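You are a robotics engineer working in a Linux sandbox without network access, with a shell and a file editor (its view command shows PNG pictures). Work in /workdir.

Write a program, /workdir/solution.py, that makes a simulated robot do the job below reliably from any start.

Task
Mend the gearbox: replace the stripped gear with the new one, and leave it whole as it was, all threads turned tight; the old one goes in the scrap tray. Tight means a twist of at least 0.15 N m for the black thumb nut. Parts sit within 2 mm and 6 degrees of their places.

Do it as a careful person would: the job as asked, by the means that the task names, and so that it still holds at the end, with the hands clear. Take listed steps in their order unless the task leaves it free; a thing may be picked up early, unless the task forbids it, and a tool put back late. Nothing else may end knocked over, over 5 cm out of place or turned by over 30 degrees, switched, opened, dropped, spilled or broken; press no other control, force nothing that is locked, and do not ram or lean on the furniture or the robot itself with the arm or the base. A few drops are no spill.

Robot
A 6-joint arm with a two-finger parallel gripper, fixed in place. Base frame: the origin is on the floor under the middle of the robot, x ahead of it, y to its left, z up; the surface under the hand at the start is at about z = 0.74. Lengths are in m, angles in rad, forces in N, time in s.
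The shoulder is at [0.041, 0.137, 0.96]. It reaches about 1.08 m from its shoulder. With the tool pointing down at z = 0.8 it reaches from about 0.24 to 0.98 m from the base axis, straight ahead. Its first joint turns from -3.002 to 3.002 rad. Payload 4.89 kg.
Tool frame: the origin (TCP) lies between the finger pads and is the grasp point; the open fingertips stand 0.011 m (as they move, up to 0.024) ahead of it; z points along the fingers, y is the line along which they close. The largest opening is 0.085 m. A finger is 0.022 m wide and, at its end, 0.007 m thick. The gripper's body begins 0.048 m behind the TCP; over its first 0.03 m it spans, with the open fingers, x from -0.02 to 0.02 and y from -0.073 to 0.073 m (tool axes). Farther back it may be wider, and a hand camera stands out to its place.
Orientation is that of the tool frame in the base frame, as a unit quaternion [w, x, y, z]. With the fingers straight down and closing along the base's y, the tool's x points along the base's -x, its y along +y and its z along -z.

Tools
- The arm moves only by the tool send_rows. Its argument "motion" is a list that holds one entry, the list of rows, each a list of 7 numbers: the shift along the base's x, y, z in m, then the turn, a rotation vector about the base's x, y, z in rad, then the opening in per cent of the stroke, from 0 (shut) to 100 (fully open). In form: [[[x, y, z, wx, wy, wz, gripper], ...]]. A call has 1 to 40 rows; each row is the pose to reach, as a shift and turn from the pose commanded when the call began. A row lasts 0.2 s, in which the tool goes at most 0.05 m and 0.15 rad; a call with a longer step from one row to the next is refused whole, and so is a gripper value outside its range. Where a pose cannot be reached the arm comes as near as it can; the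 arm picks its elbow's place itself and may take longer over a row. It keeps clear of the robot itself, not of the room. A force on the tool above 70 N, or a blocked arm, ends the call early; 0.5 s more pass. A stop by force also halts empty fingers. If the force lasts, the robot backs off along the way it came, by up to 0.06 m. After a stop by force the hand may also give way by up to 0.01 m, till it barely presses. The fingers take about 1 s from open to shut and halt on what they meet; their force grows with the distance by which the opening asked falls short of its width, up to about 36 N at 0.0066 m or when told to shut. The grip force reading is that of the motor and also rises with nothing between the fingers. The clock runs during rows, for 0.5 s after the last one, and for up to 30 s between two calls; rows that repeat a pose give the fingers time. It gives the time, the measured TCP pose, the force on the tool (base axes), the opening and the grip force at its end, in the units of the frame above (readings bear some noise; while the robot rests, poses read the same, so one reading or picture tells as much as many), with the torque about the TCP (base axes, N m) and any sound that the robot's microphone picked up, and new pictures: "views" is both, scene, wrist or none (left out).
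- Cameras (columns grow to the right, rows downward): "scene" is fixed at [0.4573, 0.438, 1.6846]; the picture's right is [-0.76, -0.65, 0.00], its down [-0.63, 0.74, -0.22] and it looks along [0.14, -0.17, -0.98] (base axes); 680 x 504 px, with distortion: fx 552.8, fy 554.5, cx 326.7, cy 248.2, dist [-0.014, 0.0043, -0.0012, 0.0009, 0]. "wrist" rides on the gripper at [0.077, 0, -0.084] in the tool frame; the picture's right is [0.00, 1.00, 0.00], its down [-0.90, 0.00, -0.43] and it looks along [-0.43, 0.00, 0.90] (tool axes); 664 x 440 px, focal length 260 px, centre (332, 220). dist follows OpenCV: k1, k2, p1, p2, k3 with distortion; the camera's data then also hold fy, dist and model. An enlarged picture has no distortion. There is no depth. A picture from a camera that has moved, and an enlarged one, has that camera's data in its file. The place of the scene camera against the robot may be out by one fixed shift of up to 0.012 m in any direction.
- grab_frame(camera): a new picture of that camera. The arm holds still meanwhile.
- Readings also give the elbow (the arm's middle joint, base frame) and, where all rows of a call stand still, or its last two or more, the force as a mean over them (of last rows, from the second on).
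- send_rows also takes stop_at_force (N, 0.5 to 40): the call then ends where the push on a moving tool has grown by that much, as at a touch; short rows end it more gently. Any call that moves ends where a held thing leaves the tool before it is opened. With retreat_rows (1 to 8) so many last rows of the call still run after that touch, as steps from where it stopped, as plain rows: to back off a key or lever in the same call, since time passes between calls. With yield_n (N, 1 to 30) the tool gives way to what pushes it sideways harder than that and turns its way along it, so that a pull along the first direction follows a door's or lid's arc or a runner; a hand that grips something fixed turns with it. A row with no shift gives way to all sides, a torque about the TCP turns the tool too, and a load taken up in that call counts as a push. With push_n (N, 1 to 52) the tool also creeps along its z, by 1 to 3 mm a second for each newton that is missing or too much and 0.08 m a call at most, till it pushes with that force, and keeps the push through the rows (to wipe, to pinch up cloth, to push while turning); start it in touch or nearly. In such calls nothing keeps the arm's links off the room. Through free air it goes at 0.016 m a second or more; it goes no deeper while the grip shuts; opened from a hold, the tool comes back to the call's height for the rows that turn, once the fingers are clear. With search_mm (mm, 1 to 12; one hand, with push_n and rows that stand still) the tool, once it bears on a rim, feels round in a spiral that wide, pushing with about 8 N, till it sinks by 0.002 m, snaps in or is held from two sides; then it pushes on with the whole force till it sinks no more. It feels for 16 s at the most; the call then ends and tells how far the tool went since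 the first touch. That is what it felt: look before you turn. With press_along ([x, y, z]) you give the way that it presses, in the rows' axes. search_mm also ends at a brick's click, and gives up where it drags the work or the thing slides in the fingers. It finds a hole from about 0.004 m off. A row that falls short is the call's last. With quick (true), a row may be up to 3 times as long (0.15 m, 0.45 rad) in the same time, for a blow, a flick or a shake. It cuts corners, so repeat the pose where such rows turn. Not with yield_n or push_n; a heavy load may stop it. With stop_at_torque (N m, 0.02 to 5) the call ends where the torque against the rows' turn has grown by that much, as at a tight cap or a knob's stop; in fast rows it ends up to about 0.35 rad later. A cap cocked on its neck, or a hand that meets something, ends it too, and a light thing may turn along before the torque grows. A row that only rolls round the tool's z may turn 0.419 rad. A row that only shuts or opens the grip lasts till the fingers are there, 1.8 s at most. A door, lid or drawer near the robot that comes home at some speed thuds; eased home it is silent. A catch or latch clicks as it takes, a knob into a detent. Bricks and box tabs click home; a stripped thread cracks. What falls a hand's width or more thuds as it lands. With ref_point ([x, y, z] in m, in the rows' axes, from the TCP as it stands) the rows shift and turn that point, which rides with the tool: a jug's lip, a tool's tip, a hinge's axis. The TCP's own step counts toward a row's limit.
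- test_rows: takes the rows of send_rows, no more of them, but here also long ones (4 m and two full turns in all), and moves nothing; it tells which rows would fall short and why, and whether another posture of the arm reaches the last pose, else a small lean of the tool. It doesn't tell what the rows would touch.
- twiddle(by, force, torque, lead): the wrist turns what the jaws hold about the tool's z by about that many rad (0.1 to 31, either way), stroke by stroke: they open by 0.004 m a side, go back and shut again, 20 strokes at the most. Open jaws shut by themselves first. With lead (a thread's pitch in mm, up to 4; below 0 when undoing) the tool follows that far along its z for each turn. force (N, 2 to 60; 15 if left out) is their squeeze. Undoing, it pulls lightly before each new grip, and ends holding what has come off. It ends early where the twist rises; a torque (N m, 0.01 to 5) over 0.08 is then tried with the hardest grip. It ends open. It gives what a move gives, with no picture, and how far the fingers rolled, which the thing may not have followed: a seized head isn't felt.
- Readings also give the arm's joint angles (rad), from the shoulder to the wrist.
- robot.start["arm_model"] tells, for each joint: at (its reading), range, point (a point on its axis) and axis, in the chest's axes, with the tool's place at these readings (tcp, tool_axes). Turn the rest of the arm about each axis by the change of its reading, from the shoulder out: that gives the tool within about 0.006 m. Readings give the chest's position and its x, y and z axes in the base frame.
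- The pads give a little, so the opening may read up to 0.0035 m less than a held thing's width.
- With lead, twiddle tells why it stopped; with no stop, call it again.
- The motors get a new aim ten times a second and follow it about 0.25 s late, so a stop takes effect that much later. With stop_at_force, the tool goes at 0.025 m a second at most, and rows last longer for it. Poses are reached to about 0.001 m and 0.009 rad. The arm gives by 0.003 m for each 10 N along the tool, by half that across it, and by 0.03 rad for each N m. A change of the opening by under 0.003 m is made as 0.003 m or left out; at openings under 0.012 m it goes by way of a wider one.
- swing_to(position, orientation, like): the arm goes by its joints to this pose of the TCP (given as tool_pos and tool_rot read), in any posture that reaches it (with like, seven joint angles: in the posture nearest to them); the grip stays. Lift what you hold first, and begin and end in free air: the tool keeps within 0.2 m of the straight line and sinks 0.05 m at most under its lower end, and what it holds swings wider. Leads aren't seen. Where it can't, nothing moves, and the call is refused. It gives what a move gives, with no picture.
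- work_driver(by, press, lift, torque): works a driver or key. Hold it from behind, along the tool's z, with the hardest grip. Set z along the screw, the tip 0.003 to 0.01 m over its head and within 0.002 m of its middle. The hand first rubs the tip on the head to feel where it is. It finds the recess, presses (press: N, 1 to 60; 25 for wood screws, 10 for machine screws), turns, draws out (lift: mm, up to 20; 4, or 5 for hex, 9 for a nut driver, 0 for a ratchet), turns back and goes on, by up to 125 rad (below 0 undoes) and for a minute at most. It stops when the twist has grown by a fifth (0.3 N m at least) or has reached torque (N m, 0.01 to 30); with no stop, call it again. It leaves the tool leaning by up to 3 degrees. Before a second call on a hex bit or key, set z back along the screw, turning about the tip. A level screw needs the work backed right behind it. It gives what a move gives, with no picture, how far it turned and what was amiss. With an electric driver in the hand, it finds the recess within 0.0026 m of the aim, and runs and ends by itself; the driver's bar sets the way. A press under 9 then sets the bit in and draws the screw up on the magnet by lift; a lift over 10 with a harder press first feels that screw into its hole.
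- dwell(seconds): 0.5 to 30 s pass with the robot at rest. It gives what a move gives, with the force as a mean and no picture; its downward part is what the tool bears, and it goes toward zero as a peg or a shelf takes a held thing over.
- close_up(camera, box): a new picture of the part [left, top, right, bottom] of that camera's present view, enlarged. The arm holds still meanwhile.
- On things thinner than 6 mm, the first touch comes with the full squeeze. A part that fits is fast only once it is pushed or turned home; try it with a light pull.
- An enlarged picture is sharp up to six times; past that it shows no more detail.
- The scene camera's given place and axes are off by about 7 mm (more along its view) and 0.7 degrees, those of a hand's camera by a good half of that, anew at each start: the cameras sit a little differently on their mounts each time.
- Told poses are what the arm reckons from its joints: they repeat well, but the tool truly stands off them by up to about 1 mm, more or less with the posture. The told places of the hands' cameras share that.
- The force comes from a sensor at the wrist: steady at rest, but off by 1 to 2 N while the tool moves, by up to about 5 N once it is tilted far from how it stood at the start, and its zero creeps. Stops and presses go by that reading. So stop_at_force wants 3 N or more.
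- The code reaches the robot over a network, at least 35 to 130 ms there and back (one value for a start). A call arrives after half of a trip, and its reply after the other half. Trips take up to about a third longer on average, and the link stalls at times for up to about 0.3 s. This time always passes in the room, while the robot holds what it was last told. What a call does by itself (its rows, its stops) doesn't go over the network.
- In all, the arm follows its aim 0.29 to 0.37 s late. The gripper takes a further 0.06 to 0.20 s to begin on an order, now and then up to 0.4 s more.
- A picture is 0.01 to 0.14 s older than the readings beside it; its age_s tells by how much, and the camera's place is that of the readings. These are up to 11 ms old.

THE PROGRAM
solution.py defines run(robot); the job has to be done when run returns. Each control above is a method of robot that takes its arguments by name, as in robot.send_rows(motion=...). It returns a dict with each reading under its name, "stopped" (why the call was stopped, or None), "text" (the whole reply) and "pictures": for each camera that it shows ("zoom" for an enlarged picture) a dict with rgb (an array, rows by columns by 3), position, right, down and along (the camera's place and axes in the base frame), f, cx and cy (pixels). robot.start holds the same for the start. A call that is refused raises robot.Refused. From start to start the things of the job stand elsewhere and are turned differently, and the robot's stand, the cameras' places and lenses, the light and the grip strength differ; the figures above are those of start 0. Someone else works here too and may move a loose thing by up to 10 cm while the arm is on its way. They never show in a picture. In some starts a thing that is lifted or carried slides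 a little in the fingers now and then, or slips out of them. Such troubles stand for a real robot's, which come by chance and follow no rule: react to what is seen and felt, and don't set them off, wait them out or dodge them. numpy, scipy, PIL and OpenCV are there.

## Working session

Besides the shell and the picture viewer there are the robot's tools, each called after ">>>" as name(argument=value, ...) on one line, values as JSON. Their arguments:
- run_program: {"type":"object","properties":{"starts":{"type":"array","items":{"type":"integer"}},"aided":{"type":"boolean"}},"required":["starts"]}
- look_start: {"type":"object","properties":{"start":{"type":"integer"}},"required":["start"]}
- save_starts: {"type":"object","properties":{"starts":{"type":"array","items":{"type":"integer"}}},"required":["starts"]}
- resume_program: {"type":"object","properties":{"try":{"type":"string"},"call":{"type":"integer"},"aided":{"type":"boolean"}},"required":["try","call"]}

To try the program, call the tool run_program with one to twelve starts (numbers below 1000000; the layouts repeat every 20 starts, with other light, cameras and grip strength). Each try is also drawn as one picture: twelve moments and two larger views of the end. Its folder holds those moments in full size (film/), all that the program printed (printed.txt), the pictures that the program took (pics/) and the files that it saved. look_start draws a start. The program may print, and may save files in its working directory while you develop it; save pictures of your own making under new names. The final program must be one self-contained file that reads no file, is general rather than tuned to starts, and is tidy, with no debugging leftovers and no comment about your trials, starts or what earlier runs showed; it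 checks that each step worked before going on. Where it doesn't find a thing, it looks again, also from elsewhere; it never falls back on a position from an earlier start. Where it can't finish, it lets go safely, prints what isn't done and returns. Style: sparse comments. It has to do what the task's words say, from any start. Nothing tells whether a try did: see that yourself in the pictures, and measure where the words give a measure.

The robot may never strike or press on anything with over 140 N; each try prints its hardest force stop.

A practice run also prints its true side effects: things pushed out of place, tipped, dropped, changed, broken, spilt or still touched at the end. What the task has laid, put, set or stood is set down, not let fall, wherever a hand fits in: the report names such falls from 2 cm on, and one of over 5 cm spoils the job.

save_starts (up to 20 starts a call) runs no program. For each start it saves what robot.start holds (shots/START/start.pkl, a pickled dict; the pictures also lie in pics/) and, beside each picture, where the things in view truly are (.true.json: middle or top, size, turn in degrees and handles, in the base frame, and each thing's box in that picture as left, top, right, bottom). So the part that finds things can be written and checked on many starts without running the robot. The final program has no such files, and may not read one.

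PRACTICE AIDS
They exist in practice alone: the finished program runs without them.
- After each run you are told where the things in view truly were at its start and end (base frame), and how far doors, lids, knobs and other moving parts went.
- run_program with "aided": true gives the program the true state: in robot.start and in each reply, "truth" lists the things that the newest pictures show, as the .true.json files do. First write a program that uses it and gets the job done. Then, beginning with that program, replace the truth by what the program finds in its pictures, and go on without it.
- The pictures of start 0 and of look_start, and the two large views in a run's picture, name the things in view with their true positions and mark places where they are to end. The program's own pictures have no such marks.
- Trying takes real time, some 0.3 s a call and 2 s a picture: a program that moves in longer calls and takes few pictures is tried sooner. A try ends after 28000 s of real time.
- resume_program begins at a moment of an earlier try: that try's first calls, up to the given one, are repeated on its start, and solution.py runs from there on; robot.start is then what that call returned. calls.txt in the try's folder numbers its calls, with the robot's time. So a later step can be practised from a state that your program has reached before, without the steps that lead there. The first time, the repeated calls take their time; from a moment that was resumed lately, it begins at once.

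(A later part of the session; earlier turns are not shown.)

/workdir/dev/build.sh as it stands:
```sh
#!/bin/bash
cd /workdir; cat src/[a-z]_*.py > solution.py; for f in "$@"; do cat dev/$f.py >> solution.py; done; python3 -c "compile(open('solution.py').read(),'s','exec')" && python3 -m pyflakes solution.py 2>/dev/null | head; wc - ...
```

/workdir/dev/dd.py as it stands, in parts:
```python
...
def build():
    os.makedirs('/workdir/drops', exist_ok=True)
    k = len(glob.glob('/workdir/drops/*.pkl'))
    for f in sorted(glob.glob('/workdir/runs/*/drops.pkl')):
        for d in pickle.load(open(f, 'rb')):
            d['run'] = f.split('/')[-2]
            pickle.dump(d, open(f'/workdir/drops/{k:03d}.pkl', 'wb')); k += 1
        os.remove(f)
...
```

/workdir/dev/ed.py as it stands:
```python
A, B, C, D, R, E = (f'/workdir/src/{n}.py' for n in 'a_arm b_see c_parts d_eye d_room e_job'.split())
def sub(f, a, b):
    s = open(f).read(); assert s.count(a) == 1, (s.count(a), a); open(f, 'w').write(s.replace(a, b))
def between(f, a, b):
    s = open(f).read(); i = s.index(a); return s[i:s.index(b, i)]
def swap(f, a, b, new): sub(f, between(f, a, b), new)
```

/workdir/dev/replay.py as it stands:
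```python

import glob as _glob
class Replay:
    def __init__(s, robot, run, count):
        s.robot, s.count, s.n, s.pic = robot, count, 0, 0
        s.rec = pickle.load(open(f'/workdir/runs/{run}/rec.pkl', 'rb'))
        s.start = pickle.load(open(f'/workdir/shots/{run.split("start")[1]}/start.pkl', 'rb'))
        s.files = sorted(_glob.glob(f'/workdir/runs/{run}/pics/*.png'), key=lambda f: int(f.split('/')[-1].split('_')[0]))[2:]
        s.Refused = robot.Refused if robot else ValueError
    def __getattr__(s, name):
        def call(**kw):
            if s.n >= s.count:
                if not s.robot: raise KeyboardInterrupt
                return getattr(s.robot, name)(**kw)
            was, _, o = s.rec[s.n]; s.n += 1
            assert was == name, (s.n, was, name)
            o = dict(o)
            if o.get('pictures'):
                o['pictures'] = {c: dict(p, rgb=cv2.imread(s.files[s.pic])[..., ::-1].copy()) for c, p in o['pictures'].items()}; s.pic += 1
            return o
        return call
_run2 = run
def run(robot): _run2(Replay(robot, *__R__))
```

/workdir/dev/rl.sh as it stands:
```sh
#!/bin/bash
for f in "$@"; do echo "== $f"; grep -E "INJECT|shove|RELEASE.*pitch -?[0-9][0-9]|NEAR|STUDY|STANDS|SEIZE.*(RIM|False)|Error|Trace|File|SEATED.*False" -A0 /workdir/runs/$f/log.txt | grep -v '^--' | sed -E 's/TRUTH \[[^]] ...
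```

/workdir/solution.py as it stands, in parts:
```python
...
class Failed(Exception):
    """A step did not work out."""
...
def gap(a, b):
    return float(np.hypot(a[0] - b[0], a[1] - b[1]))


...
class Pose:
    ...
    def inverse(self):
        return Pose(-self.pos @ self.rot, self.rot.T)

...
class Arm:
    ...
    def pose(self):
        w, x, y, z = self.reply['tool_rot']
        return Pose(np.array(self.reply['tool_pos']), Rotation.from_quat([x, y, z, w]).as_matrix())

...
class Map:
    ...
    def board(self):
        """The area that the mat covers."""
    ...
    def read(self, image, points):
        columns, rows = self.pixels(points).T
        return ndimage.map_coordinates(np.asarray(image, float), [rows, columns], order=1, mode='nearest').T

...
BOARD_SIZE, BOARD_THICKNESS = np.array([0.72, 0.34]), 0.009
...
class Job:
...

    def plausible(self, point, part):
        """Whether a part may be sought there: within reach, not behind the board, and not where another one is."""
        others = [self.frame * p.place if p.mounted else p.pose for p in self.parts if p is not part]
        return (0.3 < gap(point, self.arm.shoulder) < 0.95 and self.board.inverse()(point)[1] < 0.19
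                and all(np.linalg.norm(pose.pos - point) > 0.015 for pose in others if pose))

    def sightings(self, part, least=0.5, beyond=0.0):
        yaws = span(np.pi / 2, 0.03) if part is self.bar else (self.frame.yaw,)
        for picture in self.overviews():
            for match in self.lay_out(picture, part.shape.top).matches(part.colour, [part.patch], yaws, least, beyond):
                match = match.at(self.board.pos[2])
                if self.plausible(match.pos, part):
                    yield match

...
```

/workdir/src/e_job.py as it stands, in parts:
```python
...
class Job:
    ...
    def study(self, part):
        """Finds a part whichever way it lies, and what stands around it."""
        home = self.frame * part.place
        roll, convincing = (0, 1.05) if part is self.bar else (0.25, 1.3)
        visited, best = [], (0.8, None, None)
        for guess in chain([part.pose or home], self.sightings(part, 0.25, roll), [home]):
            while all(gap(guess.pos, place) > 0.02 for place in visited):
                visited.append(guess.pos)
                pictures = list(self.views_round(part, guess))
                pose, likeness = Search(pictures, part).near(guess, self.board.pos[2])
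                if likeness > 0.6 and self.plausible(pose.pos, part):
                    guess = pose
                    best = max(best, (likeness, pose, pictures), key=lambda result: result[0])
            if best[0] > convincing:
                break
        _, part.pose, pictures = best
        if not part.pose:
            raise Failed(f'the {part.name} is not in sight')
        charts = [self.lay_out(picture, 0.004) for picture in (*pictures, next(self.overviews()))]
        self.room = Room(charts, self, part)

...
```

>>> resume_program(try="031_start102", call=118, aided=true)

```text
start 102: the program ran to its end; ended at 5214 s after 1663 calls; force stops 0; side effects: none; picture: runs/033_start102/film.png
truly, at the start (base frame, m): new gear middle [0.58, 0.076, 0.757], turned 70.0 degrees; blue gear middle [0.617, 0.29, 0.806], turned -90.0 degrees; red drum gear middle [0.617, 0.254, 0.813], turned -90.0 degrees; top bar middle [0.617, 0.3, 0.824], turned -90.0 degrees; black thumb nut middle [0.617, 0.39, 0.834], turned -90.0 degrees; black thumb nut middle [0.617, 0.21, 0.834], turned -90.0 degrees; stripped gear middle [0.618, 0.327, 0.799], turned -90.0 degrees; scrap top [0.588, 0.477, 0.753], turned -88.0 degrees; teal club t-shirt middle [0.619, -0.231, 0.772], its own corners (two of the hem, then the upper outer ends) [[0.615, -0.152, 0.741], [0.623, -0.224, 0.741], [0.521, -0.28, 0.741], [0.696, -0.176, 0.741]], the middle of its top edge [0.597, -0.315, 0.745], 20% lying open; blue lead middle [0.835, -0.193, 0.743]
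truly, at the end (base frame, m): new gear middle [0.58, 0.076, 0.757], turned 70.0 degrees; blue gear middle [0.617, 0.29, 0.806], turned -90.0 degrees; red drum gear middle [0.617, 0.254, 0.813], turned -88.0 degrees; top bar middle [0.593, 0.29, 0.763], turned -90.0 degrees; black thumb nut middle [0.506, 0.449, 0.756], turned -98.0 degrees; black thumb nut middle [0.51, 0.149, 0.756], turned -83.0 degrees; stripped gear middle [0.619, 0.327, 0.799], turned -90.0 degrees; scrap top [0.588, 0.477, 0.753], turned -88.0 degrees; motor pinion middle [0.617, 0.363, 0.794], turned to 0.0 degrees (shut 0.0, open 360.0); gearbox frame middle [0.617, 0.3, 0.793], turned -90.0 degrees; gearbox project board middle [0.632, 0.3, 0.75], turned -90.0 degrees; gearbox leaflet middle [0.921, 0.299, 0.873], turned -92.0 degrees; scrap tray middle [0.588, 0.477, 0.759], turned -88.0 degrees
truly, parts that move: motor pinion turns from 0 (shut) to 360 (open) degrees: -0 at the start, -0 to -0 on the way, 0 at the end
The top bar slipped out of the fingers.
Stopped: the top bar could not be set upright. Not done: take off the top bar; take off the red gear; take off the blue gear; put the stripped gear in the scrap tray; fit the new gear; fit the blue gear; fit the red gear; fit the top bar; screw on and tighten the nut at the drum end; screw on and tighten the nut at the motor end; check the work.
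```

```bash
cd /workdir && d=$(ls runs | tail -1); dev/rl.sh $d | grep -v "NEAR top bar [-0]\.[0-7]" | cut -c1-110 | head -50
```

```text
== 033_start102
[126 257s] NEAR top bar 1.05 tilt 18 guess off 52 T tilt 0 err [-15.2, 14.0, 9.3]
[152 336s] NEAR top bar 1.00 tilt 141 guess off 40 T tilt 0 err [-118.8, 397.1, 22.1]
[182 414s] NEAR top bar 1.00 tilt 93 guess off 9 T tilt 0 err [210.3, 271.5, 30.5]
[190 437s] NEAR top bar 0.89 tilt 17 guess off 24 T tilt 0 err [206.6, 227.1, 9.0]
[198 463s] NEAR top bar 0.89 tilt 13 guess off 12 T tilt 0 err [206.8, 226.1, 9.0]
[198 463s] NEAR top bar 0.80 tilt 149 guess off 27 T tilt 0 err [219.5, 197.2, -5.3]
[206 489s] NEAR top bar 0.90 tilt 17 guess off 29 T tilt 0 err [206.6, 224.0, 9.1]
[206 489s] NEAR top bar 0.82 tilt 151 guess off 25 T tilt 0 err [220.4, 172.1, -7.7]
[214 517s] NEAR top bar 0.90 tilt 20 guess off 25 T tilt 0 err [206.2, 149.8, 9.0]
[214 517s] NEAR top bar 0.92 tilt 154 guess off 38 T tilt 0 err [221.2, 134.1, -10.3]
[222 546s] NEAR top bar 0.87 tilt 23 guess off 20 T tilt 0 err [231.3, 118.5, 25.4]
[222 546s] NEAR top bar 0.96 tilt 155 guess off 15 T tilt 0 err [222.1, 119.6, -13.6]
[232 578s] NEAR top bar 1.00 tilt 114 guess off 39 T tilt 0 err [151.5, -382.1, 15.1]
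[240 601s] NEAR top bar 1.00 tilt 124 guess off 14 T tilt 0 err [131.6, -372.9, 12.9]
[248 624s] NEAR top bar 1.00 tilt 112 guess off 35 T tilt 0 err [86.6, -391.6, 7.6]
[258 652s] NEAR top bar 0.99 tilt 106 guess off 43 T tilt 0 err [171.0, -380.0, 14.8]
[266 676s] NEAR top bar 1.00 tilt 156 guess off 21 T tilt 0 err [151.0, -374.4, 18.0]
[286 761s] STUDY top bar at [-109, 198, 2] tilt 155
[286 761s] STANDS False
[286 761s] >> shove top bar
[297 780s] NEAR top bar 1.03 tilt 39 guess off 19 T tilt 0 err [205.0, 107.8, 11.8]
[297 780s] NEAR top bar 1.04 tilt 155 guess off 1 T tilt 0 err [223.0, 120.4, -14.3]
[323 862s] NEAR top bar 1.00 tilt 100 guess off 43 T tilt 0 err [-117.4, 404.0, 18.0]
[331 887s] NEAR top bar 1.00 tilt 116 guess off 28 T tilt 0 err [-82.4, 396.2, 5.5]
[339 912s] NEAR top bar 1.00 tilt 143 guess off 40 T tilt 0 err [-59.3, 423.6, 19.3]
[347 936s] NEAR top bar 1.00 tilt 132 guess off 33 T tilt 0 err [-15.8, 411.6, 21.3]
[377 1015s] NEAR top bar 0.99 tilt 91 guess off 8 T tilt 0 err [210.5, 272.3, 29.7]
[395 1074s] NEAR top bar 1.00 tilt 113 guess off 38 T tilt 0 err [-37.6, -379.2, 19.6]
[403 1098s] NEAR top bar 1.00 tilt 136 guess off 16 T tilt 0 err [-37.0, -372.6, 7.5]
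[413 1126s] NEAR top bar 1.00 tilt 124 guess off 50 T tilt 0 err [162.6, -382.9, 5.3]
[421 1149s] NEAR top bar 1.00 tilt 141 guess off 16 T tilt 0 err [148.5, -374.0, 9.9]
[429 1173s] NEAR top bar 1.00 tilt 115 guess off 25 T tilt 0 err [96.5, -374.7, 15.8]
[449 1258s] STUDY top bar at [-109, 199, 1] tilt 155
[449 1258s] STANDS False
[451 1264s] SEIZE top bar RIM False yaw -180 pitch 1 roll 0 at [-109, 200, 16] width 0.0384
[460 1276s] NEAR top bar 1.09 tilt 11 guess off 19 T tilt 0 err [210.6, 104.4, 14.9]
[460 1276s] NEAR top bar 0.97 tilt 164 guess off 7 T tilt 0 err [229.8, 121.4, -16.7]
[486 1358s] NEAR top bar 1.00 tilt 140 guess off 45 T tilt 0 err [-130.6, 388.9, 13.4]
[524 1478s] NEAR top bar 1.00 tilt 119 guess off 11 T tilt 0 err [212.1, 272.0, 27.6]
[524 1478s] NEAR top bar 0.81 tilt 143 guess off 16 T tilt 0 err [217.8, 269.4, -8.2]
[534 1509s] NEAR top bar 1.00 tilt 119 guess off 42 T tilt 0 err [-37.9, -386.1, 15.6]
[542 1534s] NEAR top bar 1.00 tilt 108 guess off 36 T tilt 0 err [-32.4, -396.7, 8.0]
[552 1561s] NEAR top bar 1.00 tilt 116 guess off 37 T tilt 0 err [154.0, -368.4, 8.3]
[560 1584s] NEAR top bar 1.00 tilt 120 guess off 29 T tilt 0 err [155.1, -385.0, 6.4]
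[568 1608s] NEAR top bar 1.00 tilt 124 guess off 33 T tilt 0 err [155.8, -371.9, 9.2]
[596 1717s] STUDY top bar at [-111, 206, -1] tilt 164
[596 1717s] STANDS False
[596 1717s] >> shove top bar
[607 1735s] NEAR top bar 1.07 tilt 20 guess off 24 T tilt 0 err [212.6, 102.8, 15.8]
```

```bash
cd /workdir && python3 - <<'EOF'
exec(open('/workdir/dev/ed.py').read())
swap(E, '''    def plausible(self, point, part):''', '''    def sightings(''', '''    def plausible(self, point, part):
        """Whether a part may be sought there: in reach, on the board unless it rolls, and not where another is."""
        others = [self.frame * p.place if p.mounted else p.pose for p in self.parts if p is not part]
        spot = self.board.inverse()(point)[:2]
        near = (np.abs(spot) < BOARD_SIZE / 2 - [0.06, 0.02]).all() if part.long else spot[1] < 0.19
        return (near and 0.3 < gap(point, self.arm.shoulder) < 0.95
                and all(np.linalg.norm(pose.pos - point) > 0.015 for pose in others if pose))

''')
EOF
cat >> dev/replay.py <<'EOF'
_steps1 = Job.steps
Job.steps = lambda self: _steps1(self)[:__N__]
_getattr = Replay.__getattr__
def _g(s, name):
    s.total = s.__dict__.get('total', 0) + 1
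    if s.total > s.count + __C__: raise Failed('cut off by the test')
    return _getattr(s, name)
Replay.__getattr__ = _g
EOF
cat > dev/res.sh <<'EOF'
#!/bin/bash
cd /workdir; dev/build.sh hook replay; sed -i "s/__R__/('$1', $2)/; s/__N__/${3:-99}/; s/__C__/${4:-500}/" solution.py
EOF
dev/res.sh 031_start102 118 4 330
```

```text
1746 solution.py
```

>>> resume_program(try="031_start102", call=118, aided=true)

```text
start 102: the program ran to its end; ended at 454 s after 81 calls; force stops 0; side effects: none; picture: runs/034_start102/film.png
truly, at the start (base frame, m): new gear middle [0.58, 0.076, 0.757], turned 70.0 degrees; blue gear middle [0.617, 0.29, 0.806], turned -90.0 degrees; red drum gear middle [0.617, 0.254, 0.813], turned -90.0 degrees; top bar middle [0.617, 0.3, 0.824], turned -90.0 degrees; black thumb nut middle [0.617, 0.39, 0.834], turned -90.0 degrees; black thumb nut middle [0.617, 0.21, 0.834], turned -90.0 degrees; stripped gear middle [0.618, 0.327, 0.799], turned -90.0 degrees; scrap top [0.588, 0.477, 0.753], turned -88.0 degrees; teal club t-shirt middle [0.619, -0.231, 0.772], its own corners (two of the hem, then the upper outer ends) [[0.615, -0.152, 0.741], [0.623, -0.224, 0.741], [0.521, -0.28, 0.741], [0.696, -0.176, 0.741]], the middle of its top edge [0.597, -0.315, 0.745], 20% lying open; blue lead middle [0.835, -0.193, 0.743]
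truly, at the end (base frame, m): new gear middle [0.58, 0.076, 0.757], turned 70.0 degrees; blue gear middle [0.617, 0.29, 0.806], turned -90.0 degrees; red drum gear middle [0.617, 0.254, 0.813], turned -88.0 degrees; top bar middle [0.593, 0.29, 0.763], turned -90.0 degrees; black thumb nut middle [0.506, 0.449, 0.756], turned -98.0 degrees; black thumb nut middle [0.51, 0.149, 0.756], turned -83.0 degrees; stripped gear middle [0.619, 0.327, 0.799], turned -90.0 degrees; scrap top [0.588, 0.477, 0.753], turned -88.0 degrees; motor pinion middle [0.617, 0.363, 0.794], turned to 0.0 degrees (shut 0.0, open 360.0); gearbox frame middle [0.617, 0.3, 0.793], turned -90.0 degrees; gearbox project board middle [0.632, 0.3, 0.75], turned -90.0 degrees; gearbox leaflet middle [0.9, 0.3, 0.873], turned -90.0 degrees; scrap tray middle [0.588, 0.477, 0.759], turned -88.0 degrees
truly, parts that move: motor pinion turns from 0 (shut) to 360 (open) degrees: 0 at the start, 0 to 0 on the way, 0 at the end
The top bar slipped out of the fingers.
Stopped: the top bar is not in sight. Not done: take off the top bar.
```

```bash
cd /workdir && d=$(ls runs | tail -1); dev/rl.sh $d | grep -v "NEAR top bar [-0]\.[0-7]" | cut -c1-110 | head -50
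```

```text
== 034_start102
[126 255s] NEAR top bar 1.08 tilt 29 guess off 54 T tilt 0 err [-14.6, 6.7, 19.0]
Traceback (most recent call last):
  File "solution.py", line 1711, in g
  File "solution.py", line 1686, in g
  File "solution.py", line 1447, in take_off
  File "solution.py", line 1267, in move
  File "solution.py", line 1686, in g
  File "solution.py", line 1160, in pick
  File "solution.py", line 1426, in recover
  File "solution.py", line 1686, in g
  File "solution.py", line 1313, in study
```

```bash
cd /workdir && dev/rl.sh 034_start102 | cut -c1-110 | head -30
```

```text
== 034_start102
[126 255s] NEAR top bar 1.08 tilt 29 guess off 54 T tilt 0 err [-14.6, 6.7, 19.0]
[126 255s] NEAR top bar 0.68 tilt 62 guess off 57 T tilt 0 err [-13.1, 21.9, 22.2]
[134 281s] NEAR top bar 0.77 tilt 6 guess off 9 T tilt 0 err [-14.6, 14.1, 9.1]
[134 281s] NEAR top bar 0.77 tilt 0 guess off 24 T tilt 0 err [-0.9, 0.4, 1.9]
[142 306s] NEAR top bar 0.72 tilt 6 guess off 10 T tilt 0 err [-11.0, 0.8, 9.1]
[142 306s] NEAR top bar 0.72 tilt 0 guess off 0 T tilt 0 err [-1.0, 0.3, 1.8]
[152 334s] NEAR top bar 0.22 tilt 5 guess off 16 T tilt 0 err [5.0, -106.8, 9.6]
[152 334s] NEAR top bar 0.04 tilt 107 guess off 14 T tilt 0 err [5.4, -109.4, -0.0]
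[160 347s] NEAR top bar 0.60 tilt 7 guess off 60 T tilt 0 err [-10.9, 53.8, 9.1]
[160 347s] NEAR top bar 0.23 tilt 0 guess off 22 T tilt 0 err [-0.4, 91.5, 1.6]
[170 370s] NEAR top bar 0.38 tilt 10 guess off 54 T tilt 0 err [52.6, 69.2, 13.1]
[170 370s] NEAR top bar 0.07 tilt 40 guess off 32 T tilt 0 err [43.0, 91.5, -5.5]
[182 395s] NEAR top bar 0.67 tilt 6 guess off 9 T tilt 0 err [59.0, 6.9, 9.1]
[182 395s] NEAR top bar 0.51 tilt 129 guess off 5 T tilt 0 err [55.3, 11.7, 5.1]
[196 433s] NEAR top bar 0.59 tilt 2 guess off 35 T tilt 0 err [-10.5, 1.3, 9.1]
[196 433s] NEAR top bar 0.53 tilt 3 guess off 27 T tilt 0 err [-1.1, 0.2, 2.3]
Traceback (most recent call last):
  File "solution.py", line 1711, in g
  File "solution.py", line 1686, in g
  File "solution.py", line 1447, in take_off
  File "solution.py", line 1267, in move
  File "solution.py", line 1686, in g
  File "solution.py", line 1160, in pick
  File "solution.py", line 1426, in recover
  File "solution.py", line 1686, in g
  File "solution.py", line 1313, in study
```

```bash
cd /workdir && python3 - <<'EOF'
exec(open('/workdir/dev/ed.py').read())
sub(E, """        roll, convincing = (0, 1.05) if part is self.bar else (0.25, 1.3)
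        visited, best = [], (0.8, None, None)
""", """        roll, least, convincing = (0, 0.6, 1.05) if part.long else (0.25, 0.8, 1.3)
        visited, best = [], (least, None, None)
""")
EOF
dev/res.sh 031_start102 118 4 330
```

```text
1746 solution.py
```

>>> resume_program(try="031_start102", call=118, aided=true)

```text
start 102: the program ran to its end; ended at 794 s after 218 calls; force stops 0; side effects: none; picture: runs/035_start102/film.png
truly, at the start (base frame, m): new gear middle [0.58, 0.076, 0.757], turned 70.0 degrees; blue gear middle [0.617, 0.29, 0.806], turned -90.0 degrees; red drum gear middle [0.617, 0.254, 0.813], turned -90.0 degrees; top bar middle [0.617, 0.3, 0.824], turned -90.0 degrees; black thumb nut middle [0.617, 0.39, 0.834], turned -90.0 degrees; black thumb nut middle [0.617, 0.21, 0.834], turned -90.0 degrees; stripped gear middle [0.618, 0.327, 0.799], turned -90.0 degrees; scrap top [0.588, 0.477, 0.753], turned -88.0 degrees; teal club t-shirt middle [0.619, -0.231, 0.772], its own corners (two of the hem, then the upper outer ends) [[0.615, -0.152, 0.741], [0.623, -0.224, 0.741], [0.521, -0.28, 0.741], [0.696, -0.176, 0.741]], the middle of its top edge [0.597, -0.315, 0.745], 20% lying open; blue lead middle [0.835, -0.193, 0.743]
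truly, at the end (base frame, m): new gear middle [0.58, 0.076, 0.757], turned 70.0 degrees; blue gear middle [0.634, 0.288, 0.806], turned -36.0 degrees; red drum gear middle [0.64, 0.253, 0.813], turned -110.0 degrees; top bar middle [0.526, 0.299, 0.76], turned 91.0 degrees; black thumb nut middle [0.506, 0.449, 0.756], turned -98.0 degrees; black thumb nut middle [0.51, 0.149, 0.756], turned -83.0 degrees; stripped gear middle [0.629, 0.323, 0.799], turned 154.0 degrees; scrap top [0.588, 0.477, 0.753], turned -88.0 degrees; motor pinion middle [0.623, 0.361, 0.794], turned to 187.2 degrees (shut 0.0, open 360.0); gearbox frame middle [0.633, 0.298, 0.793], turned -81.0 degrees; gearbox project board middle [0.632, 0.3, 0.75], turned -90.0 degrees; gearbox leaflet middle [0.9, 0.3, 0.873], turned -90.0 degrees; scrap tray middle [0.588, 0.477, 0.759], turned -88.0 degrees
truly, parts that move: motor pinion turns from 0 (shut) to 360 (open) degrees: 0 at the start, 0 to 188.2 on the way, 187.2 at the end
The top bar slipped out of the fingers.
The top bar slipped out of the fingers.
The gearbox is mended.
```

```bash
cd /workdir && d=$(ls runs | tail -1); dev/rl.sh $d | grep -v "NEAR top bar [-0]\.[0-6]" | cut -c1-110 | head -50; grep -E ">> shove" -A4 runs/$d/log.txt | grep -E "rows" | cut -c1-170
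```

```text
== 035_start102
[126 256s] NEAR top bar 1.09 tilt 33 guess off 57 T tilt 0 err [-12.2, 1.5, 8.7]
[126 256s] NEAR top bar 0.74 tilt 66 guess off 57 T tilt 0 err [-12.0, 3.8, 16.0]
[134 282s] NEAR top bar 0.73 tilt 5 guess off 10 T tilt 0 err [-14.6, 12.6, 9.1]
[134 282s] NEAR top bar 0.76 tilt 0 guess off 10 T tilt 0 err [-0.9, 0.1, 1.7]
[198 443s] STUDY top bar at [10, -24, 13] tilt 0
[198 443s] STANDS False
[198 443s] >> shove top bar
[211 467s] NEAR top bar 0.78 tilt 2 guess off 10 T tilt 0 err [-10.3, -0.9, 9.1]
[211 467s] NEAR top bar 0.87 tilt 0 guess off 3 T tilt 0 err [-0.4, 0.0, 2.0]
[251 582s] NEAR top bar 0.78 tilt 1 guess off 51 T tilt 0 err [-10.5, -2.0, 9.1]
[261 612s] NEAR top bar 0.70 tilt 1 guess off 32 T tilt 0 err [-0.4, -40.8, 9.1]
[261 612s] NEAR top bar 0.80 tilt 1 guess off 36 T tilt 0 err [-0.6, -37.1, 1.8]
[275 656s] STUDY top bar at [48, -25, 13] tilt 0
[275 656s] STANDS False
[279 669s] SEIZE top bar RIM True yaw -1 pitch 0 roll 0 at [117, -26, 38] width 0.0239
[289 682s] NEAR top bar -0.06 tilt 170 guess off 28 T tilt 10 err [57.9, 16.4, 1.7]
[299 704s] NEAR top bar 1.70 tilt 10 guess off 1 T tilt 10 err [-0.7, -0.3, 1.0]
[301 716s] STUDY top bar at [89, -37, 8] tilt 10
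[301 716s] STANDS False
[305 730s] SEIZE top bar RIM True yaw -9 pitch 2 roll -0 at [121, -42, 26] width 0.0243
[318 756s] NEAR top bar 1.84 tilt 2 guess off 0 T tilt 0 err [0.0, 0.7, 2.0]
[320 761s] STUDY top bar at [190, 130, 1] tilt 2
[320 761s] STANDS True
[199 446s]   rows 5 [-61.1, 118.6, -145.2] -0.01 0 {} -> [0.5841, 0.4086, 0.8842] [0.7, 0.1, 0.2] -0.01 0.0 0.456  
[200 450s]   rows 20 [0.1, -0.1, -96.3] -0.0 0 {'stop_at_force': 5} -> [0.5847, 0.4085, 0.7882] [0.5, 0.1, 0.6] 0.0 0.0 0.464  
[201 454s]   rows 17 [-0.2, -50.1, -0.0] 0.0 0 {'stop_at_force': 5} -> [0.5838, 0.3585, 0.7891] [0.7, 1.6, 2.2] -0.03 0.0 0.393  
[202 455s]   rows 1 [0.0, 5.0, 0.0] 0.0 0 {} -> [0.5844, 0.3631, 0.7881] [0.7, -0.2, -0.3] -0.03 0.0 0.4  
```

```bash
cd /workdir && dev/build.sh && awk 'length>120{print FILENAME": "FNR": "length}' solution.py; python3 - <<'EOF'
import ast, re
src = open('/workdir/solution.py').read()
tree = ast.parse(src)
names = set()
for n in ast.walk(tree):
    if isinstance(n, (ast.FunctionDef, ast.ClassDef)): names.add(n.name)
    if isinstance(n, (ast.Import, ast.ImportFrom)): names |= {a.asname or a.name for a in n.names}
for n in tree.body:
    if isinstance(n, ast.Assign):
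        names |= {t.id for x in n.targets for t in ast.walk(x) if isinstance(t, ast.Name)}
print([n for n in names if len(re.findall(r'\b' + n + r'\b', src)) < 2])
print(re.findall(r'open\(|pickle|truth', src))
EOF
cp solution.py dev/candidate1.txt
```

```text
1646 solution.py
['__mul__', '__call__']
[]
```

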